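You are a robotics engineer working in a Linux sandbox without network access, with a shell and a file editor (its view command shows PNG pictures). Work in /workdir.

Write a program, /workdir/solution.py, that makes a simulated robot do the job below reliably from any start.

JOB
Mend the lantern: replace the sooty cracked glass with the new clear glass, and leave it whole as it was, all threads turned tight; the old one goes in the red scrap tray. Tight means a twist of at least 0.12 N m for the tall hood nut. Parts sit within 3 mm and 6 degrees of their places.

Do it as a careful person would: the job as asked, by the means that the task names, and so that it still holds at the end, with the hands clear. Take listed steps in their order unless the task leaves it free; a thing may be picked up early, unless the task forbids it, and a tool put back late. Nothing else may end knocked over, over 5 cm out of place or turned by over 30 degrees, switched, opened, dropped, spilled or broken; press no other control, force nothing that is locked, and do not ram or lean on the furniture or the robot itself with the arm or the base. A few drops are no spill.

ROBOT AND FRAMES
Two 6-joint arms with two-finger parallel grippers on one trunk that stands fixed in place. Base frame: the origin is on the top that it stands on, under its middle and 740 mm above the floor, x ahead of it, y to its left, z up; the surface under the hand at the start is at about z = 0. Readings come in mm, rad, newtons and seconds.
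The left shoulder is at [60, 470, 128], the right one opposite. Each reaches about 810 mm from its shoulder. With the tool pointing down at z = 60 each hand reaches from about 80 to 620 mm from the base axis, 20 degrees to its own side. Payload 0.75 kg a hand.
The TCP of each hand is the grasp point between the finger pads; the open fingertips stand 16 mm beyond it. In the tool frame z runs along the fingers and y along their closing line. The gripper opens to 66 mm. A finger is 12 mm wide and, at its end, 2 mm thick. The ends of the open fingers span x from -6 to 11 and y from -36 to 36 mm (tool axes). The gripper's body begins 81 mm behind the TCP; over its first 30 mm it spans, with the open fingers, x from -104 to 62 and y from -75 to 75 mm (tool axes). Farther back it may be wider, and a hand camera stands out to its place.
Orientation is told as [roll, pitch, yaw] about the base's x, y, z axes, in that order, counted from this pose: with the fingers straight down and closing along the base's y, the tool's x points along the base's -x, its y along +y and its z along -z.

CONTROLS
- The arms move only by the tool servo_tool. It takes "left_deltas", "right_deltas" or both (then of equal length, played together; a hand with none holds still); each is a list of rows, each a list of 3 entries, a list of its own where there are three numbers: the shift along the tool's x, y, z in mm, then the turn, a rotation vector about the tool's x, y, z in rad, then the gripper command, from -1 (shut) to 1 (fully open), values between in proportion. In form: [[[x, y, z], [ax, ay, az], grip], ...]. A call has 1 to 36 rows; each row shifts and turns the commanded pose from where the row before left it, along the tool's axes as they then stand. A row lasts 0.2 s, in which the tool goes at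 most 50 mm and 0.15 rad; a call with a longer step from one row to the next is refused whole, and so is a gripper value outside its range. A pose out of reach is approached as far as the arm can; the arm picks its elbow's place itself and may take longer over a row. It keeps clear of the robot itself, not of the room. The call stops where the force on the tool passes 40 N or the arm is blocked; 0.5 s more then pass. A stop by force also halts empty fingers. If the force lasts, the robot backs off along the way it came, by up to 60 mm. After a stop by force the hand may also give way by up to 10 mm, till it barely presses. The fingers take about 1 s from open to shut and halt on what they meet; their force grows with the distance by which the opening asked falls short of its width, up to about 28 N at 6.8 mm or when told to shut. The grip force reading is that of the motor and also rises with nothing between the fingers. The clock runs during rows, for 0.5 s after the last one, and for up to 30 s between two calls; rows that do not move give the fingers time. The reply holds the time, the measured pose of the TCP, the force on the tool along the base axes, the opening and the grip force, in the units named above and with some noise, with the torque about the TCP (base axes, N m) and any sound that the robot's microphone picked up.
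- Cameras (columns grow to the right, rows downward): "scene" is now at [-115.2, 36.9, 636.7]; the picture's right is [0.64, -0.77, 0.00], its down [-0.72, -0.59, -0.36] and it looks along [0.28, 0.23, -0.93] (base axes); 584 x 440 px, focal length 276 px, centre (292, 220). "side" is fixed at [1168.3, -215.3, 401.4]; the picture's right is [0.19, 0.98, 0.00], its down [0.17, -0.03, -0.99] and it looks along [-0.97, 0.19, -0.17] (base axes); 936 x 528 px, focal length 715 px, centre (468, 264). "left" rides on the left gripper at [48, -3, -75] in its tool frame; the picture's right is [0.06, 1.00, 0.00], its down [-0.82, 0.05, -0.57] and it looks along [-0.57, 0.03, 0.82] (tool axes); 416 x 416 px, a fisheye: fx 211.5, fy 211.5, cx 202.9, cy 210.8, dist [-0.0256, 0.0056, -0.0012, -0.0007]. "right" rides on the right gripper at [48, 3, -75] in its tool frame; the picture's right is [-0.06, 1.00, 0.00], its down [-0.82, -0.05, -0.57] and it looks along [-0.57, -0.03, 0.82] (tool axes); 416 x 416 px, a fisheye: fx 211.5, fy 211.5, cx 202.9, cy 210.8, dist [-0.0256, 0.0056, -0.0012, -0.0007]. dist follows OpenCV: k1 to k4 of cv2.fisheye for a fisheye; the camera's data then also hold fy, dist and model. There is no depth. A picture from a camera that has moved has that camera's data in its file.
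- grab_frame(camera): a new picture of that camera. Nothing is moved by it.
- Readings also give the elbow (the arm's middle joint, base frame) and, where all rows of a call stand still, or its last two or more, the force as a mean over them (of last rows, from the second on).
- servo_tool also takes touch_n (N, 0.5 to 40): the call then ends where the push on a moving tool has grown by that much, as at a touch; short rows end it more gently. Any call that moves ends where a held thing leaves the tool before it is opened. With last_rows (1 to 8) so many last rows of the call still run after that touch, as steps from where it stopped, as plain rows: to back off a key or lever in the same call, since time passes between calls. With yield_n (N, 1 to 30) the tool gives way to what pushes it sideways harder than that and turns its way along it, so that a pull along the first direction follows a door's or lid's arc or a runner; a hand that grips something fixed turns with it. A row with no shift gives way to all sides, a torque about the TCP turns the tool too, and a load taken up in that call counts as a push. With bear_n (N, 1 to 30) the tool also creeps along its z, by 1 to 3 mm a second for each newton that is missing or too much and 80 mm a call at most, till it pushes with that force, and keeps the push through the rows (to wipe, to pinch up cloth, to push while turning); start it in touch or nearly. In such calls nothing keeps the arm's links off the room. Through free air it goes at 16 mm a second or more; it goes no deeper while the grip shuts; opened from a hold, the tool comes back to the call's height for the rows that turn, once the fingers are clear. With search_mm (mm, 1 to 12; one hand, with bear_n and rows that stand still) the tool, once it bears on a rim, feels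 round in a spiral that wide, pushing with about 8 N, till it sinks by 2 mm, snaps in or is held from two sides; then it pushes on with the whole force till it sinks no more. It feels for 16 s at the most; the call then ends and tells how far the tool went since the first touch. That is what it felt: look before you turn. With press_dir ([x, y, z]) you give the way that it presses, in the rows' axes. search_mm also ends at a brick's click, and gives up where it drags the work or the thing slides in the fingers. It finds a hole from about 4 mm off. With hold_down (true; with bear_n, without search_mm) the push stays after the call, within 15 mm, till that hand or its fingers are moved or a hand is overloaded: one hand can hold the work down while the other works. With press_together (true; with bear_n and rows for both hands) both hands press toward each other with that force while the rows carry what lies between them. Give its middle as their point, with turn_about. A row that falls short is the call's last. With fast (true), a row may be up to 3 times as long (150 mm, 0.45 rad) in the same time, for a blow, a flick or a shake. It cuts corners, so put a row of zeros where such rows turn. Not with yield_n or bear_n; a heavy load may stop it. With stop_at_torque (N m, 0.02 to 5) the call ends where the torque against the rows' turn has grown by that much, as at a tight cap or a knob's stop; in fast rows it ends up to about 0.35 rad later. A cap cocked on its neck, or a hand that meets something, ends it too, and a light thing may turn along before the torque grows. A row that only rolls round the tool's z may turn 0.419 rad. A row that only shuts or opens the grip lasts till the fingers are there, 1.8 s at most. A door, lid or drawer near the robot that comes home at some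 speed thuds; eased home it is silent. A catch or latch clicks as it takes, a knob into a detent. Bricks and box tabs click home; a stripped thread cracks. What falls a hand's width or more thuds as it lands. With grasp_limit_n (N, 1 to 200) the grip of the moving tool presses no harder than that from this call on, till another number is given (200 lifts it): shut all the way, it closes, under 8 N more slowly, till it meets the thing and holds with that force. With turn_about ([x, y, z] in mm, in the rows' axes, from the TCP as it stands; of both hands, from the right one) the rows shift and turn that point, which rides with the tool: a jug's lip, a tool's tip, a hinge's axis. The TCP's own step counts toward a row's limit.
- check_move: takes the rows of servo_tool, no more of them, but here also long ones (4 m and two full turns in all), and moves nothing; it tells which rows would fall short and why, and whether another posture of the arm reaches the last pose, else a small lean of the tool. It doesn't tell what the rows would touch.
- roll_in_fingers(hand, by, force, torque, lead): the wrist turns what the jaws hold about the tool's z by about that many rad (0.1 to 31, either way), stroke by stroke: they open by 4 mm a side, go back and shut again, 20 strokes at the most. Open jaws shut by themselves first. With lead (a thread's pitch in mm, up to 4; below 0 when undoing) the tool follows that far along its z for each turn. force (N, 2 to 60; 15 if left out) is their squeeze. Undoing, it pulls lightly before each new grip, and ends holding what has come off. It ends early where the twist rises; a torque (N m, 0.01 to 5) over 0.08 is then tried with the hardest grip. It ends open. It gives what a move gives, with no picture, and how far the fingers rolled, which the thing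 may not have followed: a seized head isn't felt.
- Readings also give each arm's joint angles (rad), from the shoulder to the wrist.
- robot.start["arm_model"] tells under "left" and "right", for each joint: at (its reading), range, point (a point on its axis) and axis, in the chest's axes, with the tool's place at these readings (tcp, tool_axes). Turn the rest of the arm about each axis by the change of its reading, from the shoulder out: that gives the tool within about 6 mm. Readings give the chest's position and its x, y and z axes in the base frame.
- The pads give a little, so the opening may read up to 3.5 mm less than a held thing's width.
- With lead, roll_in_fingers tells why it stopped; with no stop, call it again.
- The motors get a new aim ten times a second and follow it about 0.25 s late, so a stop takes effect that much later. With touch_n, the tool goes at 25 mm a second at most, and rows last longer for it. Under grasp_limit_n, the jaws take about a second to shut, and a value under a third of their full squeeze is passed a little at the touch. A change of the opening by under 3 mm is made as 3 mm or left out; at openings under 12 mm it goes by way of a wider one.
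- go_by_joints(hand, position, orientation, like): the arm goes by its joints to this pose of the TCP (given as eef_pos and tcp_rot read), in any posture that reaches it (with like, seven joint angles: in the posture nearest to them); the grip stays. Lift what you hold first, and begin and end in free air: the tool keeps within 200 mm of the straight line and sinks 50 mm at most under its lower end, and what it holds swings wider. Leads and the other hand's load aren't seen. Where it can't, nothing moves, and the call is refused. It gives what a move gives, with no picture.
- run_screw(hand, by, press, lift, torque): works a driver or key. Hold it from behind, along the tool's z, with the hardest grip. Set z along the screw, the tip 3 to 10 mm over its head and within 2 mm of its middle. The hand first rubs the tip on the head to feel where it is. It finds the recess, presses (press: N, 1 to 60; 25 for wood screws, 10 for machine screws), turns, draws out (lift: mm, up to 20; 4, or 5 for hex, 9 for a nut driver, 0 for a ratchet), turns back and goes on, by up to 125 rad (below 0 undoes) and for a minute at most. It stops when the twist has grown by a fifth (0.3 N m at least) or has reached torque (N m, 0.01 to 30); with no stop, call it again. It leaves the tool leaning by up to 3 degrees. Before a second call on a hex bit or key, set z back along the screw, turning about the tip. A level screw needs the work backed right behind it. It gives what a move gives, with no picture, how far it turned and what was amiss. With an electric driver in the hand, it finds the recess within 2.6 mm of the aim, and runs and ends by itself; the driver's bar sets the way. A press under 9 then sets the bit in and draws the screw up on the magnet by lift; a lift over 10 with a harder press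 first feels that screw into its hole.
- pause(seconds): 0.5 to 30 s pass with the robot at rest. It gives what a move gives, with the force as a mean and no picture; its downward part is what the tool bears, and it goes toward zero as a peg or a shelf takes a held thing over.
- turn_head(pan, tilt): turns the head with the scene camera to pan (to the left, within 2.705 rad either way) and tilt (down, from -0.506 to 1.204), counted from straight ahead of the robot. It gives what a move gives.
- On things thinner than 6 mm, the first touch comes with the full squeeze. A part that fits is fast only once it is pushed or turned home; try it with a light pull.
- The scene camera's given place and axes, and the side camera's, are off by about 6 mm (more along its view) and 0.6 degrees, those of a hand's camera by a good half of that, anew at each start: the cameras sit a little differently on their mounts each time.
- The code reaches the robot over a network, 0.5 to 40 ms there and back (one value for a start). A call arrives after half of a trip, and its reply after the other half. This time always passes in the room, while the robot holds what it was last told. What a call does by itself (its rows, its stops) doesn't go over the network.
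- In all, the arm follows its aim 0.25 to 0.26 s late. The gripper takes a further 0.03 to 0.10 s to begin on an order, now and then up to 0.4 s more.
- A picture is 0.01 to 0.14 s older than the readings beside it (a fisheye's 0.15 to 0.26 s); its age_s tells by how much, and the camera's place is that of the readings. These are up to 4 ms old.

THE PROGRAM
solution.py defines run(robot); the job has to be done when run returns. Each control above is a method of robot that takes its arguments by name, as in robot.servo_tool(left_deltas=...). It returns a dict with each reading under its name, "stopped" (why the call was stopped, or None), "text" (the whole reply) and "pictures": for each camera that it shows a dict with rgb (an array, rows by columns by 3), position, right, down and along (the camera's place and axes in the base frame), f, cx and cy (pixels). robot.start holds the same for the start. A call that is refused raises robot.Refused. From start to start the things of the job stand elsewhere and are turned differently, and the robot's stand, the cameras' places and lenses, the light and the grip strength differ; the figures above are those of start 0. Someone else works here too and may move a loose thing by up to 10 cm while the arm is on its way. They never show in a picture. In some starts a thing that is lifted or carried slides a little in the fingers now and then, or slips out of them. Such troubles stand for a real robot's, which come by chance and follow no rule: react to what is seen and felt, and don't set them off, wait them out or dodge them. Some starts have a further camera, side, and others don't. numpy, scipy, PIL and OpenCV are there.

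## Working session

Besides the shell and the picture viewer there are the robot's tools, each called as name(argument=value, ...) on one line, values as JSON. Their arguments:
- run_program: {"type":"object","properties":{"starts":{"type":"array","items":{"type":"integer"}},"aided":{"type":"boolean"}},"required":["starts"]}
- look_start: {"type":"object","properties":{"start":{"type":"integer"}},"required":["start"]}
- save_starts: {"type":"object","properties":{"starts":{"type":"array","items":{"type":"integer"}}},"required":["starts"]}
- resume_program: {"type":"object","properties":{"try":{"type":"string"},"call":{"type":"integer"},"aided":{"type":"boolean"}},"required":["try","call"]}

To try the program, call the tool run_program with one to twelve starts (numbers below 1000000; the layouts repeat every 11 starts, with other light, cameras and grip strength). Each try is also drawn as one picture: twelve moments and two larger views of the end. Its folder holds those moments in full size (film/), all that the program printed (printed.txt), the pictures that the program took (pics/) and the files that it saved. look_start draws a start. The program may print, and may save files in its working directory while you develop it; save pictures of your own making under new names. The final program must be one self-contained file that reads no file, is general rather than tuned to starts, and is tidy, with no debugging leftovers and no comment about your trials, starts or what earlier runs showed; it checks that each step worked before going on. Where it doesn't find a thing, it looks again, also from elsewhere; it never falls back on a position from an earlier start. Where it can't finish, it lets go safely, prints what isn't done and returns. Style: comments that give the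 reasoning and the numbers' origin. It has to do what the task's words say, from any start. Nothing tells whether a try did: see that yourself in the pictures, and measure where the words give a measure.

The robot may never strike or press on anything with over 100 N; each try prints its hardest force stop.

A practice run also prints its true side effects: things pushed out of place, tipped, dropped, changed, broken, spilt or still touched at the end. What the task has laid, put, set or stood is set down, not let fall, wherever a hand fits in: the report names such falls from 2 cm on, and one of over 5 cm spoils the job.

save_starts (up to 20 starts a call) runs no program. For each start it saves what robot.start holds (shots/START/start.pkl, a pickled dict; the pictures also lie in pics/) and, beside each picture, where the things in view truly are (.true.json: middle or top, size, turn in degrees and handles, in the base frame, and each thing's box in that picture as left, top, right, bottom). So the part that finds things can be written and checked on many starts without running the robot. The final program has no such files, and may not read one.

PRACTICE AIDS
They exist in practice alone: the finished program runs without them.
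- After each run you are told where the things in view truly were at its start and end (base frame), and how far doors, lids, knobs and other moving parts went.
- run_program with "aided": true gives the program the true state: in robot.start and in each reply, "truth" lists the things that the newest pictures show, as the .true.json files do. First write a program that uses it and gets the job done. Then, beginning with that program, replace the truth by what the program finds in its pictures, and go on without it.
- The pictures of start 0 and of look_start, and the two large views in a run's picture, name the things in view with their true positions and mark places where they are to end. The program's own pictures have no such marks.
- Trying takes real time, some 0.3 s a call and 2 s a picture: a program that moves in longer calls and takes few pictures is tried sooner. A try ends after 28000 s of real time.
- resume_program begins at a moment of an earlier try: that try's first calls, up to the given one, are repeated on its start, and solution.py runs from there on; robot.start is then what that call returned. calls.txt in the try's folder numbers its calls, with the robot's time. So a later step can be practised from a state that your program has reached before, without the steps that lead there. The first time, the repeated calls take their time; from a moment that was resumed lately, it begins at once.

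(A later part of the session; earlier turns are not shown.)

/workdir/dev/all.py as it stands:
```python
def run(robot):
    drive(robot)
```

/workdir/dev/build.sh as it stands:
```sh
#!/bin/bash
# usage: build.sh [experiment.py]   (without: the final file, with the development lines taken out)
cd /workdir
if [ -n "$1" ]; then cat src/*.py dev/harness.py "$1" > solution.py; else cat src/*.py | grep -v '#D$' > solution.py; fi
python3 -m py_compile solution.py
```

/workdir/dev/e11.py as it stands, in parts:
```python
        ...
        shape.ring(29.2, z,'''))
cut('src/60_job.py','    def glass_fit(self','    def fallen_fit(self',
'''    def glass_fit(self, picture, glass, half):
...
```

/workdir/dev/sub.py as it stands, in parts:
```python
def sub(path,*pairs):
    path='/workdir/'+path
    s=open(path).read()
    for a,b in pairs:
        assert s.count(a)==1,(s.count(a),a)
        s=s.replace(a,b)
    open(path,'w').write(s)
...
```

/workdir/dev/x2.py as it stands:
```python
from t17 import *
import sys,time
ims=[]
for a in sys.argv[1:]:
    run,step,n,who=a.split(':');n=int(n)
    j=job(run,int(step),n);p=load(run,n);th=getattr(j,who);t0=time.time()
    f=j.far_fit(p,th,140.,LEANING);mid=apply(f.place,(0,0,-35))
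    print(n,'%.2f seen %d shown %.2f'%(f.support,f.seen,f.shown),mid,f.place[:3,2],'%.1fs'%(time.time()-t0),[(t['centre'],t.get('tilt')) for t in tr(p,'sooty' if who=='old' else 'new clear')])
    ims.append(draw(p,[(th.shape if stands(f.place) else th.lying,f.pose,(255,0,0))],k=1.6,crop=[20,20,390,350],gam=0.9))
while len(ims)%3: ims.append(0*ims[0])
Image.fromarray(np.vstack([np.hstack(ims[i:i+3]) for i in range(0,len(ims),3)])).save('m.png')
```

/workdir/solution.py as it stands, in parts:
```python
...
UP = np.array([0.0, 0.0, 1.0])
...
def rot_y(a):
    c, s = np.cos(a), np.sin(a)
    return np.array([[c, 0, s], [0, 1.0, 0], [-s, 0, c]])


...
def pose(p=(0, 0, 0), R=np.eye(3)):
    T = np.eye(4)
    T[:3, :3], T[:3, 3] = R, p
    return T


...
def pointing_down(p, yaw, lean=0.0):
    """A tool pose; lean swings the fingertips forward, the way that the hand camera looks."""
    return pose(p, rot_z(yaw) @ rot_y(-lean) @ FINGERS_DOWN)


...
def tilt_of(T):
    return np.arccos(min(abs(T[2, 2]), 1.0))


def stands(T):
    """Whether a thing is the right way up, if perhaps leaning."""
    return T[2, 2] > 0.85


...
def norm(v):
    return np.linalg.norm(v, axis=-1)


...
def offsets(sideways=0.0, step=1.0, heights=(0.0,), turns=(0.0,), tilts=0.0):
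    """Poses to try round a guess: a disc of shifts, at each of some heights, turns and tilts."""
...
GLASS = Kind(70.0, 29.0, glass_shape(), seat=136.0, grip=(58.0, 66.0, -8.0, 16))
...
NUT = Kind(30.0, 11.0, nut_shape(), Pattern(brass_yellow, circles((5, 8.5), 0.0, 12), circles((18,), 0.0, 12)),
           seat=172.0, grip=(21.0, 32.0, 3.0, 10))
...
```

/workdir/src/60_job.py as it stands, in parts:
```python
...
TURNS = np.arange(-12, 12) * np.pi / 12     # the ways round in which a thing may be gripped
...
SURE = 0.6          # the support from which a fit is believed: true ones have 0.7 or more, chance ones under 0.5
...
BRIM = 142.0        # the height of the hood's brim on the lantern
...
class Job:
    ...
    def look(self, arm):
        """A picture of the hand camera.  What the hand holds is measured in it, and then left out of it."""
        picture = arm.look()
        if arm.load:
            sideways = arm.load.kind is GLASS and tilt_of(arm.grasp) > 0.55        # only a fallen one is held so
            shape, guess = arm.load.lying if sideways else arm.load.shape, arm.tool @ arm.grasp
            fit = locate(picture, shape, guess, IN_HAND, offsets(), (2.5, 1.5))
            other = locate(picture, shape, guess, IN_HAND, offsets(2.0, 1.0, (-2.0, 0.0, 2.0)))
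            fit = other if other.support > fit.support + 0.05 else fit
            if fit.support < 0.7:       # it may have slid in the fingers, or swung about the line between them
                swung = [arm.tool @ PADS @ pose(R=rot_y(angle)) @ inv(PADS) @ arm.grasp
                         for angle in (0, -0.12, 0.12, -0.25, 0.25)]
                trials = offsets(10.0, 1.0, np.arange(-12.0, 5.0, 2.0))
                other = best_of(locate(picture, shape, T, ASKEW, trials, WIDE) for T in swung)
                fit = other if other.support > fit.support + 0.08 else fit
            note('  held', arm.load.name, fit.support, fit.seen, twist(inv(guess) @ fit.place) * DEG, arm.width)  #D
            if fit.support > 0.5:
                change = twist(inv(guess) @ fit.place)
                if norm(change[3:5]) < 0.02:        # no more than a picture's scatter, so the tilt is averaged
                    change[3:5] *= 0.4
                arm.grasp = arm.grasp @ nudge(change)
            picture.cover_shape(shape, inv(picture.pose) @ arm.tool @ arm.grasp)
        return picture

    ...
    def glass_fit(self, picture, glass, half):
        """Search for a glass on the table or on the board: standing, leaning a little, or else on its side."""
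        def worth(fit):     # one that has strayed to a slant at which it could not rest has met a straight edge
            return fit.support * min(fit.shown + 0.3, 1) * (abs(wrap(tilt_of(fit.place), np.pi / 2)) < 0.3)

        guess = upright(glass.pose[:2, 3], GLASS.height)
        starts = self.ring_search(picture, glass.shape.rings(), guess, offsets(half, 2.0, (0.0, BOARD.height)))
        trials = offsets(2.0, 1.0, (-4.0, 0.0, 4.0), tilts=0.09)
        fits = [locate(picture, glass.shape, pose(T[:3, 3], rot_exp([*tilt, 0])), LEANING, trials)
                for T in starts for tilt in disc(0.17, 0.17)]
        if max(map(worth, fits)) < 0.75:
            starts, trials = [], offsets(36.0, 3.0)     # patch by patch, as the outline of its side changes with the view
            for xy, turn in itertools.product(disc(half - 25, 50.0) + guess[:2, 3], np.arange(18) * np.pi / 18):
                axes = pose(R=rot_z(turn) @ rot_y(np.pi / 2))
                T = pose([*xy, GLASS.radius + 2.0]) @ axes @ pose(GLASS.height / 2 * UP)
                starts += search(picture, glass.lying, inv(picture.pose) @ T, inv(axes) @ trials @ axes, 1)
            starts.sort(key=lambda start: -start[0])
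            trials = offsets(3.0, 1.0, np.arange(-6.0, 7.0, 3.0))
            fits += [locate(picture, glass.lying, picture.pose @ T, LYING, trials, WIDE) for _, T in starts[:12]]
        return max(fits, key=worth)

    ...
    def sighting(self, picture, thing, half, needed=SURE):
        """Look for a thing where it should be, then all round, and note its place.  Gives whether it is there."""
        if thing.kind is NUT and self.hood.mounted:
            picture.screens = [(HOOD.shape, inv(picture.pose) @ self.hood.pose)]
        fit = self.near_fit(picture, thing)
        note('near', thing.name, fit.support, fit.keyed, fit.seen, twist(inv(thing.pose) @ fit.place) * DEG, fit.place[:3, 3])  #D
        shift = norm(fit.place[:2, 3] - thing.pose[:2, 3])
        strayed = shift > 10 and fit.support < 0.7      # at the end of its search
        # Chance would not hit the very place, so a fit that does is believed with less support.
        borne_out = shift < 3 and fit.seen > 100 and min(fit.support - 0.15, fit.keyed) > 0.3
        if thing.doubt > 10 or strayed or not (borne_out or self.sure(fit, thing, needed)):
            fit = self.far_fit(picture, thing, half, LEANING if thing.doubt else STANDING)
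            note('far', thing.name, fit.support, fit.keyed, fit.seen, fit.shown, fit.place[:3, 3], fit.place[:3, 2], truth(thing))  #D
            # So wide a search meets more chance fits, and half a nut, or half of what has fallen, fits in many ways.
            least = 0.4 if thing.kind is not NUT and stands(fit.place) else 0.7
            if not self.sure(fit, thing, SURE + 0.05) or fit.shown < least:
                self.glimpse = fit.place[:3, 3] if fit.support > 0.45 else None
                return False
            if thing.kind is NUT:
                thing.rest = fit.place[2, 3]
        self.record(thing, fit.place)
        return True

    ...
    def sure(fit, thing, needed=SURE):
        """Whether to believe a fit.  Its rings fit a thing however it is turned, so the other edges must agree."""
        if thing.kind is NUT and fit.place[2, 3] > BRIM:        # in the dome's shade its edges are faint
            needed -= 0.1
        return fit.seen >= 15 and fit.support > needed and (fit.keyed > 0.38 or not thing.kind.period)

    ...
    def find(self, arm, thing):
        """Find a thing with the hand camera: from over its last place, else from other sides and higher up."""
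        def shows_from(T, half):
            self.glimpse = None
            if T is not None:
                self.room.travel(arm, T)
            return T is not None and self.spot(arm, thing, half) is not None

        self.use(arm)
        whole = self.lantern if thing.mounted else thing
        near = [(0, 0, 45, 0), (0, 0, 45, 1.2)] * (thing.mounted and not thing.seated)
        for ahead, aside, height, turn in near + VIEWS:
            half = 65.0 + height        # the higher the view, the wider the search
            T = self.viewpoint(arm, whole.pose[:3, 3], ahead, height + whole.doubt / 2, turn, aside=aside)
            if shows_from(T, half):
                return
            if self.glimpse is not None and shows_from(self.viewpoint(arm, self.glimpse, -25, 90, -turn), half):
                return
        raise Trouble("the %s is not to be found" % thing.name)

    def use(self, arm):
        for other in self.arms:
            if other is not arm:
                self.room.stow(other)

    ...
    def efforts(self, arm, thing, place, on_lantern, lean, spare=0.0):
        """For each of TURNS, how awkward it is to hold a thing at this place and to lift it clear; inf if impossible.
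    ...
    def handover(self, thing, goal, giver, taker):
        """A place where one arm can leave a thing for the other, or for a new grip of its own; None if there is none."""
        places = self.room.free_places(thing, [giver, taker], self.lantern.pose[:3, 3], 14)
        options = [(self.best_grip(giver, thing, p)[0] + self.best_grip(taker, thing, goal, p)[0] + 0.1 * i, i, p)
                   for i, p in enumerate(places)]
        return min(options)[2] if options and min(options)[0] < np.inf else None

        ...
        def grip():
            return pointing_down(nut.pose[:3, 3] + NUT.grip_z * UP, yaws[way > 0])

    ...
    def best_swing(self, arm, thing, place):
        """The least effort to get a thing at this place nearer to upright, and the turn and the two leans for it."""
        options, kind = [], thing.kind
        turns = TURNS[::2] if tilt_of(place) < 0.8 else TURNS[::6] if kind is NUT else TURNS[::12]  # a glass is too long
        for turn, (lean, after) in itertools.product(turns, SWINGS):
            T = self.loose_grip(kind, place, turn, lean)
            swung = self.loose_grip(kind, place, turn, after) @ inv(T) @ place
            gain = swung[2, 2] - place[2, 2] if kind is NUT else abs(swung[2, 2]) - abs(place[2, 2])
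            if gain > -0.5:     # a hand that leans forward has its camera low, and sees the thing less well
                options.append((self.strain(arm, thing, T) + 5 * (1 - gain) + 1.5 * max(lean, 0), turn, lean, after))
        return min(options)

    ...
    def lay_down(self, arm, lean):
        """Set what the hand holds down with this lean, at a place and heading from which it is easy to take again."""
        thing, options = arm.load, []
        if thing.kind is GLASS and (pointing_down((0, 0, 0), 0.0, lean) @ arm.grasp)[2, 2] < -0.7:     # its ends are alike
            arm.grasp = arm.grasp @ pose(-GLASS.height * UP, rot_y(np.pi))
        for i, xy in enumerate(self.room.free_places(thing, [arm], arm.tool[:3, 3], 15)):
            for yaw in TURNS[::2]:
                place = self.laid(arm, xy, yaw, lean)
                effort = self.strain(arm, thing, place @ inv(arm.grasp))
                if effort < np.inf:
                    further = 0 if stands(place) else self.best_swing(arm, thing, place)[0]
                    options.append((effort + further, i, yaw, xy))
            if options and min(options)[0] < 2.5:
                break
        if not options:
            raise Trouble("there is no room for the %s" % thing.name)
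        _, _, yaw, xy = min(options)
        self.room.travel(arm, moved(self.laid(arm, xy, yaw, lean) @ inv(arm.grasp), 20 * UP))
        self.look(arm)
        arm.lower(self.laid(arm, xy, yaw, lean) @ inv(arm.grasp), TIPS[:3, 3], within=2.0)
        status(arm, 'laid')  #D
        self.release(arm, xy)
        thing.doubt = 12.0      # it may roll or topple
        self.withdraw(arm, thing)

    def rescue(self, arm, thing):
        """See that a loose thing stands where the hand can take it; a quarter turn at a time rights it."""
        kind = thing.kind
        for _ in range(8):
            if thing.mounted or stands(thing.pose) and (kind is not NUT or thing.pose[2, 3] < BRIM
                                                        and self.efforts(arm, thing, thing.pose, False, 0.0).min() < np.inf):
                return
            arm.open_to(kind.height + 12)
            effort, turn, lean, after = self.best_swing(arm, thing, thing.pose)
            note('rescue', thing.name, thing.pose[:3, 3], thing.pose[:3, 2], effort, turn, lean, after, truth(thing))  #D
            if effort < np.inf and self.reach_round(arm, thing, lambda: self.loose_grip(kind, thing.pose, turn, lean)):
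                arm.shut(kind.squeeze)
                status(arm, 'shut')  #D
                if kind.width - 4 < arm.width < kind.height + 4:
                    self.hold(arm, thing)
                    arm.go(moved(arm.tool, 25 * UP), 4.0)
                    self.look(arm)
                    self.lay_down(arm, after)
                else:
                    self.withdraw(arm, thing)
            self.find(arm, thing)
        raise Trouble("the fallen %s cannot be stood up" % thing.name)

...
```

```bash
cd /workdir && cut -c1-230 runs/029_start77/log.txt | grep -v trace | tail -40; echo; cut -c1-230 runs/029_start74/log.txt | grep -v trace | tail -32
```

```text
[17 26s p2] sight lantern 0.84 0.78 447 [ 1.9 -4.3 -0.5  0.9  1.1 -0.3]
[17 26s p2]   cal 0.41 [ 0.7  0.7 -0.5  1.  -0.4 -4.3] [4.2 1.3 5.1] [ -1.2 191.4 149. ]
[20 34s p2]   fingers 0.99 0.9452607 [4.3 1.3 5.2]
[20 34s p3] sight lantern 0.91 0.84 283 [-0.4 -0.2  0.4  0.1  0.1  0.1]
[20 34s p3]   cal 0.66 [ 0.7  0.7 -0.5  1.  -0.5 -4.3] [4.2 1.3 5.1] [ -1.3 191.  149. ]
[23 39s p3]   fingers 0.93 0.7705663 [4.5 1.2 5.2]
[23 39s p4] sight lantern 0.93 0.87 265 [ 0.2 -0.  -0.   0.2 -0.1  0.2]
[23 39s p4]   cal 0.90 [ 0.7  0.7 -0.5  0.9 -0.6 -4.3] [4.3 1.3 5.1] [ -1.1 190.9 149. ]
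[26 46s p4]   fingers 0.96 0.9015572 [4.2 1.3 5.2]
[26 46s p5] sight lantern 0.90 0.85 283 [-0.5  0.   0.2  0.3 -0.1 -0.1]
[26 46s p5]   cal 1.12 [ 0.7  0.7 -0.5  0.9 -0.7 -4.4] [4.2 1.4 5.1] [ -1.2 190.6 149. ]
[29 52s p5]   fingers 0.97 0.94246286 [4.3 1.3 5.2]
[29 52s p6] sight lantern 0.85 0.76 248 [ 0.1  0.4 -0.9 -0.3  0.2 -0.4]
[29 52s p6]   cal 1.92 [ 0.7  0.7 -0.5  0.9 -0.6 -4.3] [4.3 1.3 5.1] [ -1.2 190.5 149. ]
[29 52s p6] STEP 2 take off the first nut real 97 cpu 12
[32 58s p7] near new glass 0.21 0.00 265 [-1.3 -6.7 -0.8  1.5 -2.4 -0. ] [-241.3  258.3   77.2]
[32 58s p7] far new glass 0.53 0.00 264 1.00 [-242.   239.5   77.7] [ 0. -0.  1.] T(-242,236,78 y133 t0)
[35 78s p8] near new glass 0.19 0.00 269 [-0.4 15.3 -1.  -3.  -1.   0. ] [-240.4  280.3   77. ]
[35 78s p8] far new glass 0.64 0.00 263 1.00 [-242.7  239.    77.4] [ 0. -0.  1.] T(-242,236,78 y133 t0)
[38 98s p9] near new glass 0.26 0.00 254 [ 7.2 -4.  -3.4 -0.6 -0.5 -0.1] [-232.8  261.    74.6]
[38 98s p9] far new glass 0.56 0.00 251 1.00 [-242.9  237.8   75.5] [ 0. -0.  1.] T(-242,236,78 y133 t0)
[41 126s p10] near new glass 0.21 0.00 270 [-1.6 14.7 -1.7 -1.9 -1.8 -0. ] [-241.6  279.7   76.3]
[41 126s p10] far new glass 0.71 0.00 266 1.00 [-242.4  239.    77.6] [-0. -0.  1.] T(-242,236,78 y133 t0)
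[41 126s p10] grip new glass 0.17 0.00 0.00
[45 156s p11] near new glass 0.77 0.00 284 [-0.1 -0.1  0.9  0.1  0.2  0. ] [-242.4  239.2   78.5]
[46 157s p11]   from [  0.3  -0.5 -22.1] [4.4 2.1 0.8]
[47 159s p11]   from [ -1.6   2.  -14.7] [-0.1  0.2  2.9]
[54 165s p11] shut p [-242.8  238.4   70.2] tilt [0.2 0.4] roll 0.08 F [ 2.4  2.3 -0.8] tw -0.019 w 57.20 15.60
[57 168s p12]   held new glass 0.84 230 [ 0.2  0.1  0.3 -0.1 -0.1 -0. ] 57.20
[57 168s p12] Traceback (most recent call last):
  File "solution.py", line 2317, in run
    j.room.travel(arm,T)
    ~~~~~~~~~~~~~^^^^^^^
  File "solution.py", line 1151, in travel
    if not arm.follow(self.route(arm, goal)):
                      ~~~~~~~~~~^^^^^^^^^^^
  File "solution.py", line 1113, in route
    raise Trouble("a place is out of the %s arm's reach" % arm.side)
<run_path>.Trouble: a place is out of the left arm's reach


[26 46s p5] sight lantern 0.93 0.90 274 [ 0.1  0.2  0.5 -0.4 -0.2  0. ]
[26 46s p5]   cal 1.47 [-0.1  0.3  0.  -2.1  1.1  1.3] [-0.6 -3.5  4.4] [100.  113.6 149. ]
[29 52s p5]   fingers 0.99 0.9284124 [-0.8 -3.6  4.4]
[29 52s p6] sight lantern 0.85 0.82 339 [-0.2 -0.3  0.1 -0.1 -0.1 -0.1]
[29 52s p6]   cal 1.40 [-0.1  0.3 -0.  -2.2  1.1  1.3] [-0.7 -3.5  4.4] [100.  113.6 149. ]
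[29 52s p6] STEP 2 take off the first nut real 95 cpu 12
[32 60s p7] near new glass 0.26 0.00 263 [ 4.7 -2.6  4.6 -0.   1.8 -0. ] [-245.3  257.4   82.6]
[32 60s p7] far new glass 0.78 0.00 253 1.00 [-299.9  239.5   77. ] [-0. -0.  1.] T(-298,242,78 y38 t0)
[32 60s p7] grip new glass 0.09 0.00 0.00
[36 74s p8] near new glass 0.85 0.00 281 [-0.2  0.7  0.5  0.   0.1  0. ] [-299.4  239.    77.5]
[39 76s p8]   from [  0.1  -0.4 -18.4] [-2.6 -1.4 -2.9]
[40 78s p8]   from [  2.5  -0.1 -19.5] [-2.7 -0.5  3.1]
[42 80s p8] shut p [-297.9  239.2   68. ] tilt [ 0.6 -0.1] roll -0.03 F [0.7 1.1 3.5] tw 0.034 w 56.80 15.00
[45 84s p9]   held new glass 0.87 217 [-0.2  0.5  0.3  0.   0.   0. ] 56.80
[48 95s p9] SLIP new glass [-110.8  118.3  145.5]
[54 108s p10] near new glass 0.13 0.00 274 [ 9.1 -7.5  0.5 -0.8  3.5 -0. ] [-99.7 114.2  70.5]
[54 108s p10] far new glass 0.85 0.82 154 1.00 [-51.6 136.7  29.2] [0.9 0.4 0. ] T(-85,124,64 y-70 t90)
[54 108s p10] found new glass [-51.6 136.7  29.2] T(-85,124,64 y-70 t90)
[57 127s p11] near new glass 0.82 0.86 148 [ 0.4 -0.4 -0.7  0.   0.5 -0.1] [-52.1 136.1  28.9]
[58 128s p11] rescue new glass [-52.1 136.1  28.9] [ 0.9  0.4 -0. ] 2.80 0.00 0.92 -0.65 T(-85,124,64 y-70 t90)
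[61 137s p12] near new glass 0.49 0.61 134 [ 0.7  0.7  3.1 -1.  -0.5  0. ] [-49.4 137.9  28.2]
[61 137s p12] far new glass 0.70 0.71 132 1.00 [-52.2 136.8  28.4] [ 0.9  0.4 -0. ] T(-85,124,64 y-70 t90)
[63 152s p12]   from [  0.5  -0.1 -21.1] [ 0.1 -0.1 -4.3]
[77 163s p12]   steered [-0.5  0.3 -2.9] [-0.5  0.3  0.4]
[82 168s p12] shut p [-88.6 121.9  33.6] tilt [42.9 16.5] roll 2.61 F [0.8 1.5 2.2] tw -0.003 w 55.80 14.90
[85 171s p13]   held new glass 0.76 21 [ 0.6 -0.7 -0.1  0.1 -0.   0. ] 55.80
[88 179s p14]   held new glass 0.95 22 [  2.6   0.  -11.6  -1.2  10.3   0.1] 55.80
[90 181s p14]   steered [ 0.7 -0.5 -4.4] [-0.1 -0.4  0.3]
[100 188s p14] laid p [-106.6  141.5   43.6] tilt [25.  -1.5] roll -0.77 F [-1.3 -1.1  2.2] tw 0.016 w 55.80 15.00
[105 197s p15] near new glass 0.58 0.00 270 [ 9.6  5.4  1.1 -1.2  1.5  0.2] [-109.7  136.5   63. ]
[105 197s p15] far new glass 0.85 0.00 274 1.00 [-107.1  139.7   69.7] [-0. -0.  1.] T(-107,140,70 y162 t180)
[105 197s p15] DONE [-107.1  139.7   69.7] [-0. -0.  1.] T(-107,140,70 y162 t180)
```

```bash
cd /workdir && grep -h "new glass" runs/027_start77/log.txt | cut -c1-200 | head -20; echo; for d in runs/027_start* runs/023_start*; do echo -n "$d: "; grep "far new glass" $d/log.txt | awk '{printf "%s ", $7}'; echo; done
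```

```text
[380 483s p51] STEP 7 put on the new glass real 975 cpu 26
[380 483s p51] bring new glass left lantern
[384 495s p52] near new glass 0.21 0.00 262 [-2.   7.3 -0.5 -0.6  2.7  0. ] [-242.   277.3   77.5]
[384 495s p52] far new glass 0.53 0.00 263 1.00 [-243.   238.7   76.6] [0. 0. 1.] 
[387 507s p53] near new glass 0.19 0.00 272 [-2.4 13.1 -4.4  1.8  1.6 -0. ] [-242.4  283.1   73.6]
[387 507s p53] far new glass 0.65 0.00 268 1.00 [-243.2  238.7   76.3] [0. 0. 1.] 
[390 522s p54] near new glass 0.29 0.00 252 [ 9.1 -6.8 -2.4 -0.3  1.  -0. ] [-230.9  263.2   75.6]
[390 522s p54] far new glass 0.59 0.00 246 1.00 [-243.8  237.4   74.3] [0. 0. 1.] 
[393 537s p55] near new glass 0.21 0.00 270 [ 0.6 12.8 -1.6 -1.2 -0.4 -0. ] [-239.4  282.8   76.4]
[393 537s p55] far new glass 0.70 0.00 265 1.00 [-243.2  238.7   76.5] [0. 0. 1.] 
[393 537s p55] grip new glass 0.81 0.00 0.00
[397 554s p56] near new glass 0.73 0.00 289 [-0.2 -0.1  1.   0.3  0.4 -0. ] [-243.   238.9   77.5]
[405 563s p57]   held new glass 0.58 233 [ 0.2 -0.2  0.1  0.  -0.7  0. ] 57.20
[408 570s p58]   held new glass 0.56 234 [-0.1  0.   0.1 -0.3 -0.6  0. ] 57.20
[414 578s p59]   held new glass 0.55 232 [-0.  -0.   0.2  0.1  0.1  0. ] 57.20
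[435 594s p60]   held new glass 0.52 230 [-0.2 -0.2  0.2  0.3 -0.   0. ] 57.20
[439 599s p61]   seat new glass 0.61 0.41 [-0.5 -0.9 -0.6  0.1 -0.3 -0. ] [ 4.9 -1.2  0.6 -0.7  5.1  0.1]
[439 599s p61] left new glass [ -0.4 191.1 135.3] True  

runs/027_start67: 0.88 
runs/027_start68: 
runs/027_start69: 0.88 
runs/027_start70: 0.86 
runs/027_start71: 0.85 
runs/027_start72: 0.85 
runs/027_start73: 0.57 0.76 
runs/027_start74: 0.80 
runs/027_start75: 0.87 
runs/027_start76: 0.63 0.62 0.61 0.67 
runs/027_start77: 0.53 0.65 0.59 0.70 
runs/023_start59: 0.89 
runs/023_start60: 0.90 
runs/023_start61: 0.88 
runs/023_start62: 0.77 0.88 
runs/023_start63: 0.82 
runs/023_start64: 0.91 
runs/023_start65: 0.64 0.67 
runs/023_start66: 0.53 0.64 0.61 0.63 0.89 
```

```bash
cd /workdir/dev && python3 x2.py 029_77:2:7:new 029_77:2:8:new 029_77:2:9:new
```

```text
7 0.53 seen 264 shown 1.00 [-242.18  239.69   42.7 ] [ 0.01 -0.01  1.  ] 14.0s [([-242.0, 236.0, 43.0], 0)]
8 0.64 seen 263 shown 1.00 [-242.74  239.13   42.38] [ 0.   -0.01  1.  ] 14.7s [([-242.0, 236.0, 43.0], 0)]
9 0.56 seen 251 shown 1.00 [-243.24  237.96   40.49] [ 0.01 -0.01  1.  ] 15.5s [([-242.0, 236.0, 43.0], 0)]
```

View /workdir/dev/m.png

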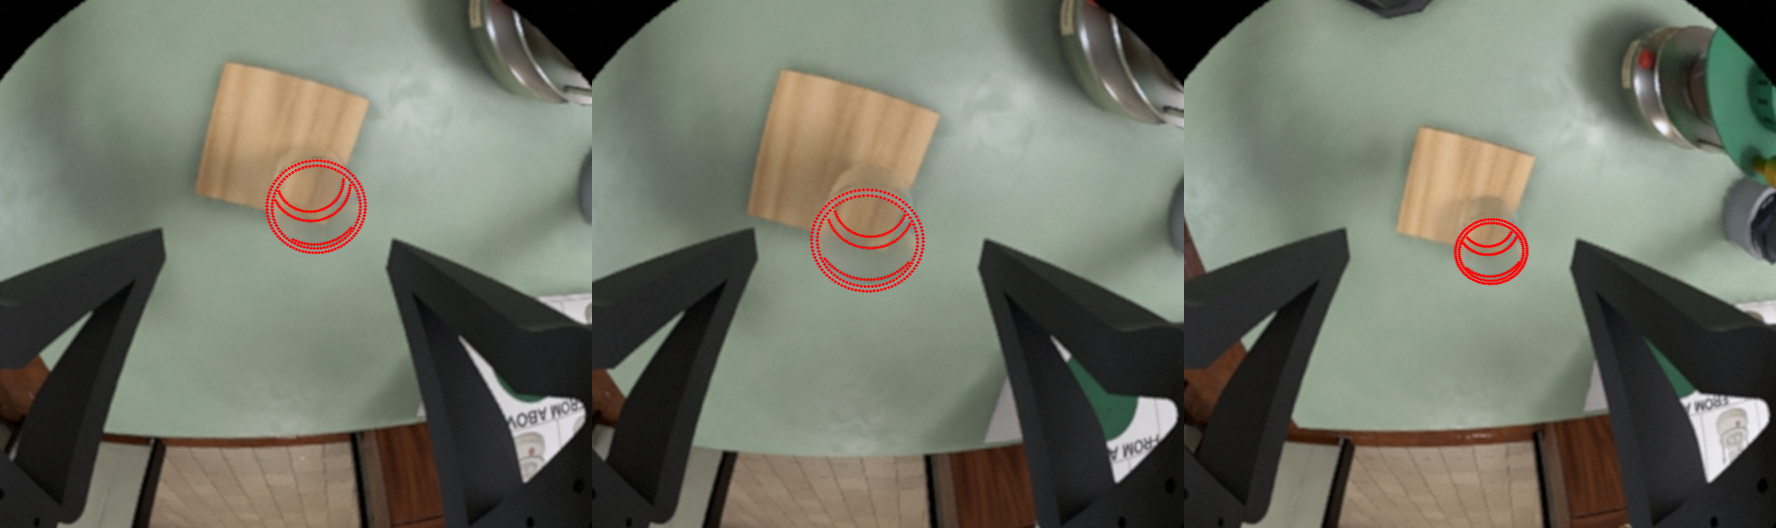

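```bash
cd /workdir && grep -h "held new glass" runs/028_*/log.txt runs/029_*/log.txt | cut -c1-150; cat dev/sub.py
```

```text
[45 88s p9]   held new glass 0.65 220 [ 0.2  0.6  0.2 -0.1 -0.   0. ] 56.50
[46 85s p9]   held new glass 0.64 220 [ 0.1 -0.4  0.4 -0.1 -0.3  0. ] 55.70
[64 126s p15]   held new glass 0.72 219 [ 0.   0.3 -0.1  0.1  0.2 -0. ] 55.60
[43 78s p9]   held new glass 0.66 232 [-0.1 -0.8  0.4 -0.1 -0.1 -0. ] 55.70
[46 89s p9]   held new glass 0.99 220 [ 0.5  1.   0.   0.1 -0.  -0. ] 56.50
[86 148s p13]   held new glass 0.67 126 [ 1.3  1.1  0.2  0.2  0.8 -0. ] 55.80
[89 155s p14]   held new glass 0.71 119 [ 0.3 -0.3 -0.2  0.4  0.9 -0.2] 55.80
[47 86s p9]   held new glass 0.92 219 [-0.5 -0.7  0.4 -0.2 -0.2 -0. ] 55.70
[93 156s p13]   held new glass 0.73 113 [ 1.  -0.4  0.   0.2 -1.1  0. ] 55.70
[96 164s p14]   held new glass 0.82 113 [-0.5  0.2  0.2 -0.1 -1.2 -0. ] 55.70
[69 130s p15]   held new glass 0.97 219 [ 0.2 -0.4  0.6 -0.2  0.2  0. ] 55.60
[105 189s p19]   held new glass 0.68 117 [ 1.4 -1.3  0.7 -0.5 -0.6 -0. ] 55.60
[108 196s p20]   held new glass 0.70 117 [ 0.5 -0.  -0.1 -0.3  0.5 -0. ] 55.60
[42 78s p9]   held new glass 0.96 232 [ 0.8  0.5  0.4 -0.1 -0.1 -0. ] 55.70
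[83 140s p13]   held new glass 0.76 119 [ 1.8  0.2  0.2  0.   0.7 -0. ] 55.70
[86 146s p14]   held new glass 0.70 120 [ 0.5  0.2 -0.2 -0.   1.   0. ] 55.70
[45 84s p9]   held new glass 0.87 217 [-0.2  0.5  0.3  0.   0.   0. ] 56.80
[85 171s p13]   held new glass 0.76 21 [ 0.6 -0.7 -0.1  0.1 -0.   0. ] 55.80
[88 179s p14]   held new glass 0.95 22 [  2.6   0.  -11.6  -1.2  10.3   0.1] 55.80
[57 168s p12]   held new glass 0.84 230 [ 0.2  0.1  0.3 -0.1 -0.1 -0. ] 57.20
def sub(path,*pairs):
    path='/workdir/'+path
    s=open(path).read()
    for a,b in pairs:
        assert s.count(a)==1,(s.count(a),a)
        s=s.replace(a,b)
    open(path,'w').write(s)
def cut(path,start,end,new):
    path='/workdir/'+path
    s=open(path).read();a=s.index(start);b=s.index(end,a) if end else len(s)
    open(path,'w').write(s[:a]+new+s[b:])
```

```bash
cd /workdir && grep -h "  held " runs/02[3-7]_*/log.txt | sed -E 's/.*held ([a-z ]+) ([0-9.]+) ([0-9]+) .*/\1,\3/' | python3 -c "
import sys,collections,numpy as np
d=collections.defaultdict(list)
for l in sys.stdin:
    a,b=l.strip().split(',');d[a].append(int(b))
for k,v in d.items(): print(k,len(v),sorted(v)[:12],np.median(v))"
```

```text
first nut 271 [28, 32, 33, 33, 34, 36, 36, 39, 40, 41, 41, 45] 52.0
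second nut 141 [45, 47, 48, 48, 48, 49, 49, 49, 49, 49, 49, 50] 53.0
hood 101 [125, 125, 126, 127, 129, 138, 138, 139, 139, 139, 139, 139] 141.0
collar 105 [224, 224, 225, 226, 226, 226, 226, 226, 226, 227, 227, 227] 229.0
old glass 74 [113, 113, 113, 113, 113, 113, 113, 113, 113, 114, 114, 114] 116.0
new glass 84 [160, 161, 165, 165, 167, 168, 169, 170, 170, 170, 171, 173] 219.5
```

```bash
cd /workdir/dev && cp -r ../src src_029 && cat > e12.py <<'EOF'
from sub import *
J='src/60_job.py'
sub(J,
("""            if fit.support > 0.5:
                change = twist""","""            if fit.support > 0.5 and fit.seen > 26:     # a glass seen end on shows too little to tell
                change = twist"""),
("""            starts, trials = [], offsets(36.0, 3.0)     # patch by patch, as the outline of its side changes with the view
""","""            starts, trials = [], offsets(36.0, 3.0)     # patch by patch, as its outline changes with the view
"""),
("""        borne_out = shift < 3 and fit.seen > 100 and min(fit.support - 0.15, fit.keyed) > 0.3
""","""        borne_out = shift < 3 and fit.seen > 100 and fit.support > 0.45 and (fit.keyed > 0.3 or not thing.kind.period)
"""),
("""            # So wide a search meets more chance fits, and half a nut, or half of what has fallen, fits in many ways.
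            least = 0.4 if thing.kind is not NUT and stands(fit.place) else 0.7
            if not self.sure(fit, thing, SURE + 0.05) or fit.shown < least:
""","""            # So wide a search meets more chance fits, and half a nut, or half of what has fallen, fits in many ways.
            # The clear glass is faint in some lights, but chance would not show it at the same place in two views.
            least = 0.4 if thing.kind is not NUT and stands(fit.place) else 0.7
            twice = thing is self.new and self.glimpse is not None and norm(self.glimpse - fit.place[:3, 3]) < 4
            if not self.sure(fit, thing, SURE - 0.08 if twice else SURE + 0.05) or fit.shown < least:
"""),
("""        def shows_from(T, half):
            self.glimpse = None
            if T is not None:
""","""        def shows_from(T, half):
            if T is not None:
"""),
("""        self.use(arm)
        whole = self.lantern if thing.mounted else thing
""","""        self.use(arm)
        self.glimpse = None
        whole = self.lantern if thing.mounted else thing
"""),
('''"""A place where one arm can leave a thing for the other, or for a new grip of its own; None if there is none."""''',
 '''"""A place where one arm can leave a thing for the other, or for a new grip of its own; or else None."""'''),
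("""        turns = TURNS[::2] if tilt_of(place) < 0.8 else TURNS[::6] if kind is NUT else TURNS[::12]  # a glass is too long
""","""        # A nut on its side is taken across its axis or end to end; a glass is too long for the latter.
        turns = TURNS[::2] if tilt_of(place) < 0.8 else TURNS[::6] if kind is NUT else TURNS[::12]
"""),
("""        if thing.kind is GLASS and (pointing_down((0, 0, 0), 0.0, lean) @ arm.grasp)[2, 2] < -0.7:     # its ends are alike
            arm.grasp = arm.grasp @ pose(-GLASS.height * UP, rot_y(np.pi))
""","""        if thing.kind is GLASS and (pointing_down((0, 0, 0), 0.0, lean) @ arm.grasp)[2, 2] < -0.7:
            arm.grasp = arm.grasp @ pose(-GLASS.height * UP, rot_y(np.pi))      # its two ends are alike
"""),
("""            if thing.mounted or stands(thing.pose) and (kind is not NUT or thing.pose[2, 3] < BRIM
                                                        and self.efforts(arm, thing, thing.pose, False, 0.0).min() < np.inf):
                return
""","""            if thing.mounted or stands(thing.pose) and (kind is not NUT or self.is_handy(arm, thing)):
                return
"""),
('''    def rescue(self, arm, thing):
''','''    def is_handy(self, arm, nut):
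        """Whether a standing nut is on the table, with room round it for the usual grip."""
        return nut.pose[2, 3] < BRIM and self.efforts(arm, nut, nut.pose, False, 0.0).min() < np.inf

    def rescue(self, arm, thing):
'''),
)
EOF
python3 e12.py && cd .. && dev/build.sh && awk 'length>120 {print FILENAME": "FNR": "length": "$0}' solution.py; python3 -m pyflakes solution.py 2>&1 | head; wc -l solution.py
```

```text
python3.13: No module named pyflakes
2214 solution.py
```

```bash
cd /workdir && dev/build.sh dev/all.py && cp -r src dev/src_030
```

```text
(no output)
```

run_program(starts=[67,68,78,79,80,81,82,83,84,85,86,87])

```text
start 67: the program ran to its end; ended at 1192 s after 961 calls; force stops 0; side effects: none; picture: runs/030_start67/film.png
truly, at the start (base frame, mm): lantern tank middle [166.0, 2.0, 75.0], turned 146.0 degrees; new clear glass middle [67.0, 299.0, 43.0], turned -156.0 degrees; green hood middle [165.0, 1.0, 154.0], turned 146.0 degrees; tall hood nut middle [208.0, -28.0, 157.0], turned 146.0 degrees; tall hood nut middle [122.0, 30.0, 157.0], turned 146.0 degrees; sooty cracked glass middle [165.0, 1.0, 101.0], turned 146.0 degrees; scrap top [29.0, -267.0, 4.0], turned 56.0 degrees; red scrap tray middle [29.0, -267.0, 13.0], turned 56.0 degrees; spare glass board middle [120.0, 285.0, 4.0], turned 107.0 degrees
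truly, at the end (base frame, mm): lantern tank middle [194.0, -10.0, 75.0], turned 145.0 degrees; new clear glass middle [192.0, -12.0, 101.0], turned -102.0 degrees; green hood middle [193.0, -11.0, 153.0], turned 145.0 degrees; tall hood nut middle [236.0, -40.0, 157.0], turned 152.0 degrees; tall hood nut middle [150.0, 19.0, 157.0], turned 104.0 degrees; sooty cracked glass middle [28.0, -269.0, 39.0], turned 101.0 degrees; scrap top [29.0, -267.0, 4.0], turned 56.0 degrees; spare glass board middle [120.0, 285.0, 4.0], turned 107.0 degrees

start 68: the program ran to its end; ended at 1000 s after 710 calls; force stops 0; side effects: none; picture: runs/030_start68/film.png
truly, at the start (base frame, mm): lantern tank middle [26.0, 162.0, 75.0], turned 124.0 degrees; new clear glass middle [-261.0, 214.0, 40.0], turned 48.0 degrees; green hood middle [25.0, 162.0, 154.0], turned 124.0 degrees; tall hood nut middle [54.0, 119.0, 157.0], turned 124.0 degrees; tall hood nut middle [-4.0, 205.0, 157.0], turned 124.0 degrees; sooty cracked glass middle [25.0, 162.0, 101.0], turned 124.0 degrees; scrap top [236.0, -201.0, 4.0], turned 117.0 degrees; red scrap tray middle [236.0, -201.0, 13.0], turned 117.0 degrees
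truly, at the end (base frame, mm): lantern tank middle [30.0, 163.0, 75.0], turned 127.0 degrees; new clear glass middle [28.0, 161.0, 101.0], turned 155.0 degrees; chimney collar middle [29.0, 162.0, 146.0], turned 127.0 degrees; green hood middle [112.0, 274.0, 15.0], turned 170.0 degrees; tall hood nut middle [182.0, 111.0, 15.0], turned 49.0 degrees; tall hood nut middle [242.0, 129.0, 15.0], turned 50.0 degrees; sooty cracked glass middle [237.0, -199.0, 39.0], turned 93.0 degrees; scrap top [236.0, -201.0, 4.0], turned 117.0 degrees; red scrap tray middle [236.0, -201.0, 13.0], turned 117.0 degrees
failed put on the hood Trouble('the hood does not get to its place')

start 78: the program ran to its end; ended at 1103 s after 864 calls; force stops 0; side effects: none; picture: runs/030_start78/film.png
truly, at the start (base frame, mm): lantern tank middle [166.0, 2.0, 75.0], turned 146.0 degrees; new clear glass middle [67.0, 299.0, 43.0], turned -156.0 degrees; green hood middle [165.0, 1.0, 154.0], turned 146.0 degrees; tall hood nut middle [208.0, -28.0, 157.0], turned 146.0 degrees; tall hood nut middle [122.0, 30.0, 157.0], turned 146.0 degrees; sooty cracked glass middle [165.0, 1.0, 101.0], turned 146.0 degrees; scrap top [29.0, -267.0, 4.0], turned 56.0 degrees; red scrap tray middle [29.0, -267.0, 13.0], turned 56.0 degrees; spare glass board middle [120.0, 285.0, 4.0], turned 107.0 degrees
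truly, at the end (base frame, mm): lantern tank middle [169.0, 9.0, 75.0], turned 150.0 degrees; new clear glass middle [169.0, 6.0, 101.0], turned -98.0 degrees; green hood middle [169.0, 8.0, 153.0], turned 151.0 degrees; tall hood nut middle [214.0, -18.0, 157.0], turned -146.0 degrees; tall hood nut middle [124.0, 34.0, 157.0], turned 123.0 degrees; sooty cracked glass middle [28.0, -269.0, 39.0], turned 101.0 degrees; scrap top [29.0, -267.0, 4.0], turned 56.0 degrees; spare glass board middle [120.0, 285.0, 4.0], turned 107.0 degrees

start 79: the program ran to its end; ended at 1326 s after 1057 calls; force stops 0; side effects: none; picture: runs/030_start79/film.png
truly, at the start (base frame, mm): lantern tank middle [26.0, 162.0, 75.0], turned 124.0 degrees; new clear glass middle [-261.0, 214.0, 40.0], turned 48.0 degrees; green hood middle [25.0, 162.0, 154.0], turned 124.0 degrees; tall hood nut middle [54.0, 119.0, 157.0], turned 124.0 degrees; tall hood nut middle [-4.0, 205.0, 157.0], turned 124.0 degrees; sooty cracked glass middle [25.0, 162.0, 101.0], turned 124.0 degrees; scrap top [236.0, -201.0, 4.0], turned 117.0 degrees; red scrap tray middle [236.0, -201.0, 13.0], turned 117.0 degrees
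truly, at the end (base frame, mm): lantern tank middle [32.0, 156.0, 75.0], turned 115.0 degrees; new clear glass middle [30.0, 155.0, 101.0], turned 143.0 degrees; green hood middle [31.0, 155.0, 153.0], turned 115.0 degrees; tall hood nut middle [52.0, 108.0, 157.0], turned 145.0 degrees; tall hood nut middle [9.0, 203.0, 157.0], turned 92.0 degrees; sooty cracked glass middle [239.0, -200.0, 39.0], turned 81.0 degrees; scrap top [236.0, -201.0, 4.0], turned 117.0 degrees; red scrap tray middle [236.0, -201.0, 13.0], turned 117.0 degrees

start 80: the program ran to its end; ended at 1237 s after 1020 calls; force stops 0; side effects: none; picture: runs/030_start80/film.png
truly, at the start (base frame, mm): lantern tank middle [68.0, 150.0, 75.0], turned 117.0 degrees; new clear glass middle [-241.0, 177.0, 43.0], turned 59.0 degrees; green hood middle [66.0, 149.0, 154.0], turned 117.0 degrees; tall hood nut middle [90.0, 103.0, 157.0], turned 117.0 degrees; tall hood nut middle [42.0, 195.0, 157.0], turned 117.0 degrees; sooty cracked glass middle [66.0, 149.0, 101.0], turned 117.0 degrees; scrap top [239.0, -240.0, 4.0], turned 116.0 degrees; red scrap tray middle [239.0, -240.0, 13.0], turned 116.0 degrees
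truly, at the end (base frame, mm): lantern tank middle [100.0, 107.0, 75.0], turned 107.0 degrees; new clear glass middle [99.0, 106.0, 101.0], turned 119.0 degrees; green hood middle [99.0, 107.0, 153.0], turned 106.0 degrees; tall hood nut middle [113.0, 56.0, 157.0], turned 101.0 degrees; tall hood nut middle [83.0, 156.0, 157.0], turned 131.0 degrees; sooty cracked glass middle [239.0, -241.0, 39.0], turned 98.0 degrees; scrap top [239.0, -240.0, 4.0], turned 116.0 degrees; red scrap tray middle [239.0, -240.0, 13.0], turned 116.0 degrees

start 81: the program ran to its end; ended at 1491 s after 1175 calls; force stops 0; side effects: none; picture: runs/030_start81/film.png
truly, at the start (base frame, mm): lantern tank middle [176.0, -112.0, 75.0], turned 148.0 degrees; new clear glass middle [-102.0, 187.0, 43.0], turned 166.0 degrees; green hood middle [175.0, -113.0, 154.0], turned 148.0 degrees; tall hood nut middle [219.0, -140.0, 157.0], turned 148.0 degrees; tall hood nut middle [131.0, -86.0, 157.0], turned 148.0 degrees; sooty cracked glass middle [175.0, -113.0, 101.0], turned 148.0 degrees; scrap top [294.0, -244.0, 4.0], turned 130.0 degrees; red scrap tray middle [294.0, -244.0, 13.0], turned 130.0 degrees
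truly, at the end (base frame, mm): lantern tank middle [168.0, -117.0, 75.0], turned 144.0 degrees; new clear glass middle [168.0, -117.0, 101.0], turned -81.0 degrees; chimney collar middle [167.0, -118.0, 145.0], turned 144.0 degrees; green hood middle [167.0, -118.0, 153.0], turned 143.0 degrees; tall hood nut middle [210.0, -149.0, 157.0], turned 170.0 degrees; tall hood nut middle [125.0, -88.0, 157.0], turned 98.0 degrees; sooty cracked glass middle [293.0, -240.0, 39.0], turned 56.0 degrees; scrap top [294.0, -244.0, 4.0], turned 130.0 degrees; red scrap tray middle [294.0, -244.0, 13.0], turned 130.0 degrees

start 82: the program ran to its end; ended at 1306 s after 1098 calls; force stops 0; side effects: none; picture: runs/030_start82/film.png
truly, at the start (base frame, mm): lantern tank middle [206.0, -32.0, 75.0], turned 33.0 degrees; new clear glass middle [89.0, 200.0, 43.0], turned 124.0 degrees; green hood middle [205.0, -30.0, 154.0], turned 33.0 degrees; tall hood nut middle [162.0, -59.0, 157.0], turned 33.0 degrees; tall hood nut middle [249.0, -2.0, 157.0], turned 33.0 degrees; sooty cracked glass middle [205.0, -30.0, 101.0], turned 33.0 degrees; scrap top [66.0, -264.0, 4.0], turned 63.0 degrees; red scrap tray middle [66.0, -264.0, 13.0], turned 63.0 degrees
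truly, at the end (base frame, mm): lantern tank middle [210.0, -36.0, 75.0], turned 27.0 degrees; new clear glass middle [209.0, -36.0, 101.0], turned 54.0 degrees; chimney collar middle [208.0, -34.0, 145.0], turned 27.0 degrees; green hood middle [208.0, -35.0, 153.0], turned 27.0 degrees; tall hood nut middle [163.0, -58.0, 157.0], turned 50.0 degrees; tall hood nut middle [255.0, -11.0, 157.0], turned 17.0 degrees; sooty cracked glass middle [68.0, -264.0, 39.0], turned 79.0 degrees; scrap top [66.0, -264.0, 4.0], turned 63.0 degrees; red scrap tray middle [66.0, -264.0, 13.0], turned 63.0 degrees

start 83: the program ran to its end; ended at 1411 s after 1107 calls; force stops 0; side effects: none; picture: runs/030_start83/film.png
truly, at the start (base frame, mm): lantern tank middle [55.0, -135.0, 75.0], turned -87.0 degrees; new clear glass middle [58.0, -331.0, 43.0], turned 44.0 degrees; green hood middle [56.0, -135.0, 154.0], turned -87.0 degrees; tall hood nut middle [53.0, -83.0, 157.0], turned -87.0 degrees; tall hood nut middle [59.0, -187.0, 157.0], turned -87.0 degrees; sooty cracked glass middle [56.0, -135.0, 101.0], turned -87.0 degrees; scrap top [90.0, 280.0, 4.0], turned -65.0 degrees; red scrap tray middle [90.0, 280.0, 13.0], turned -65.0 degrees; spare glass board middle [57.0, -289.0, 4.0], turned -95.0 degrees
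truly, at the end (base frame, mm): lantern tank middle [58.0, -130.0, 75.0], turned -91.0 degrees; new clear glass middle [60.0, -131.0, 101.0], turned 43.0 degrees; green hood middle [60.0, -131.0, 153.0], turned -91.0 degrees; tall hood nut middle [61.0, -78.0, 157.0], turned -68.0 degrees; tall hood nut middle [58.0, -182.0, 157.0], turned -143.0 degrees; sooty cracked glass middle [94.0, 278.0, 39.0], turned -80.0 degrees; scrap top [90.0, 280.0, 4.0], turned -65.0 degrees; red scrap tray middle [90.0, 280.0, 13.0], turned -65.0 degrees; spare glass board middle [57.0, -289.0, 4.0], turned -95.0 degrees

start 84: the program ran to its end; ended at 1047 s after 869 calls; force stops 0; side effects: none; picture: runs/030_start84/film.png
truly, at the start (base frame, mm): lantern tank middle [4.0, 176.0, 75.0], turned 118.0 degrees; new clear glass middle [-217.0, 329.0, 41.0], turned 81.0 degrees; green hood middle [2.0, 175.0, 154.0], turned 118.0 degrees; tall hood nut middle [26.0, 129.0, 157.0], turned 118.0 degrees; tall hood nut middle [-22.0, 221.0, 157.0], turned 118.0 degrees; sooty cracked glass middle [2.0, 175.0, 101.0], turned 118.0 degrees; scrap top [128.0, -66.0, 4.0], turned 146.0 degrees
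truly, at the end (base frame, mm): lantern tank middle [3.0, 177.0, 75.0], turned 116.0 degrees; new clear glass middle [2.0, 177.0, 101.0], turned -176.0 degrees; green hood middle [1.0, 176.0, 153.0], turned 116.0 degrees; tall hood nut middle [25.0, 130.0, 157.0], turned 70.0 degrees; tall hood nut middle [-22.0, 223.0, 157.0], turned 97.0 degrees; sooty cracked glass middle [127.0, -65.0, 39.0], turned 102.0 degrees; scrap top [128.0, -66.0, 4.0], turned 146.0 degrees

start 85: the program ran to its end; ended at 1263 s after 1046 calls; force stops 0; side effects: none; picture: runs/030_start85/film.png
truly, at the start (base frame, mm): lantern tank middle [101.0, 112.0, 75.0], turned 106.0 degrees; new clear glass middle [-298.0, 242.0, 43.0], turned 38.0 degrees; green hood middle [100.0, 111.0, 154.0], turned 106.0 degrees; tall hood nut middle [114.0, 61.0, 157.0], turned 106.0 degrees; tall hood nut middle [85.0, 161.0, 157.0], turned 106.0 degrees; sooty cracked glass middle [100.0, 111.0, 101.0], turned 106.0 degrees; scrap top [164.0, -173.0, 4.0], turned 148.0 degrees
truly, at the end (base frame, mm): lantern tank middle [119.0, 73.0, 75.0], turned 109.0 degrees; new clear glass middle [118.0, 72.0, 101.0], turned 115.0 degrees; green hood middle [118.0, 72.0, 153.0], turned 108.0 degrees; tall hood nut middle [135.0, 23.0, 157.0], turned 59.0 degrees; tall hood nut middle [101.0, 121.0, 157.0], turned 77.0 degrees; sooty cracked glass middle [164.0, -172.0, 39.0], turned 72.0 degrees; scrap top [164.0, -173.0, 4.0], turned 148.0 degrees

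start 86: the program ran to its end; ended at 1146 s after 951 calls; force stops 0; side effects: none; picture: runs/030_start86/film.png
truly, at the start (base frame, mm): lantern tank middle [167.0, 51.0, 75.0], turned 129.0 degrees; new clear glass middle [-167.0, 258.0, 43.0], turned 169.0 degrees; green hood middle [166.0, 50.0, 154.0], turned 129.0 degrees; tall hood nut middle [199.0, 10.0, 157.0], turned 129.0 degrees; tall hood nut middle [134.0, 91.0, 157.0], turned 129.0 degrees; sooty cracked glass middle [166.0, 50.0, 101.0], turned 129.0 degrees; scrap top [150.0, -157.0, 4.0], turned 132.0 degrees; red scrap tray middle [150.0, -157.0, 13.0], turned 132.0 degrees
truly, at the end (base frame, mm): lantern tank middle [180.0, 54.0, 75.0], turned 120.0 degrees; new clear glass middle [179.0, 52.0, 101.0], turned -114.0 degrees; green hood middle [178.0, 53.0, 153.0], turned 120.0 degrees; tall hood nut middle [205.0, 8.0, 157.0], turned 148.0 degrees; tall hood nut middle [152.0, 98.0, 157.0], turned 79.0 degrees; sooty cracked glass middle [152.0, -160.0, 39.0], turned 103.0 degrees; scrap top [150.0, -157.0, 4.0], turned 132.0 degrees

start 87: the program ran to its end; ended at 1309 s after 1006 calls; force stops 0; side effects: none; picture: runs/030_start87/film.png
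truly, at the start (base frame, mm): lantern tank middle [157.0, -32.0, 75.0], turned 147.0 degrees; new clear glass middle [-98.0, 200.0, 39.0], turned 152.0 degrees; green hood middle [156.0, -33.0, 154.0], turned 147.0 degrees; tall hood nut middle [200.0, -62.0, 157.0], turned 147.0 degrees; tall hood nut middle [112.0, -5.0, 157.0], turned 147.0 degrees; sooty cracked glass middle [156.0, -33.0, 101.0], turned 147.0 degrees; scrap top [224.0, -230.0, 4.0], turned 145.0 degrees; red scrap tray middle [224.0, -230.0, 13.0], turned 145.0 degrees
truly, at the end (base frame, mm): lantern tank middle [160.0, -34.0, 75.0], turned 149.0 degrees; new clear glass middle [160.0, -35.0, 101.0], turned -135.0 degrees; chimney collar middle [160.0, -35.0, 145.0], turned 149.0 degrees; green hood middle [160.0, -35.0, 153.0], turned 149.0 degrees; tall hood nut middle [204.0, -62.0, 157.0], turned 178.0 degrees; tall hood nut middle [115.0, -9.0, 157.0], turned 153.0 degrees; sooty cracked glass middle [225.0, -229.0, 39.0], turned 56.0 degrees; scrap top [224.0, -229.0, 4.0], turned 145.0 degrees; red scrap tray middle [224.0, -229.0, 13.0], turned 145.0 degrees
```

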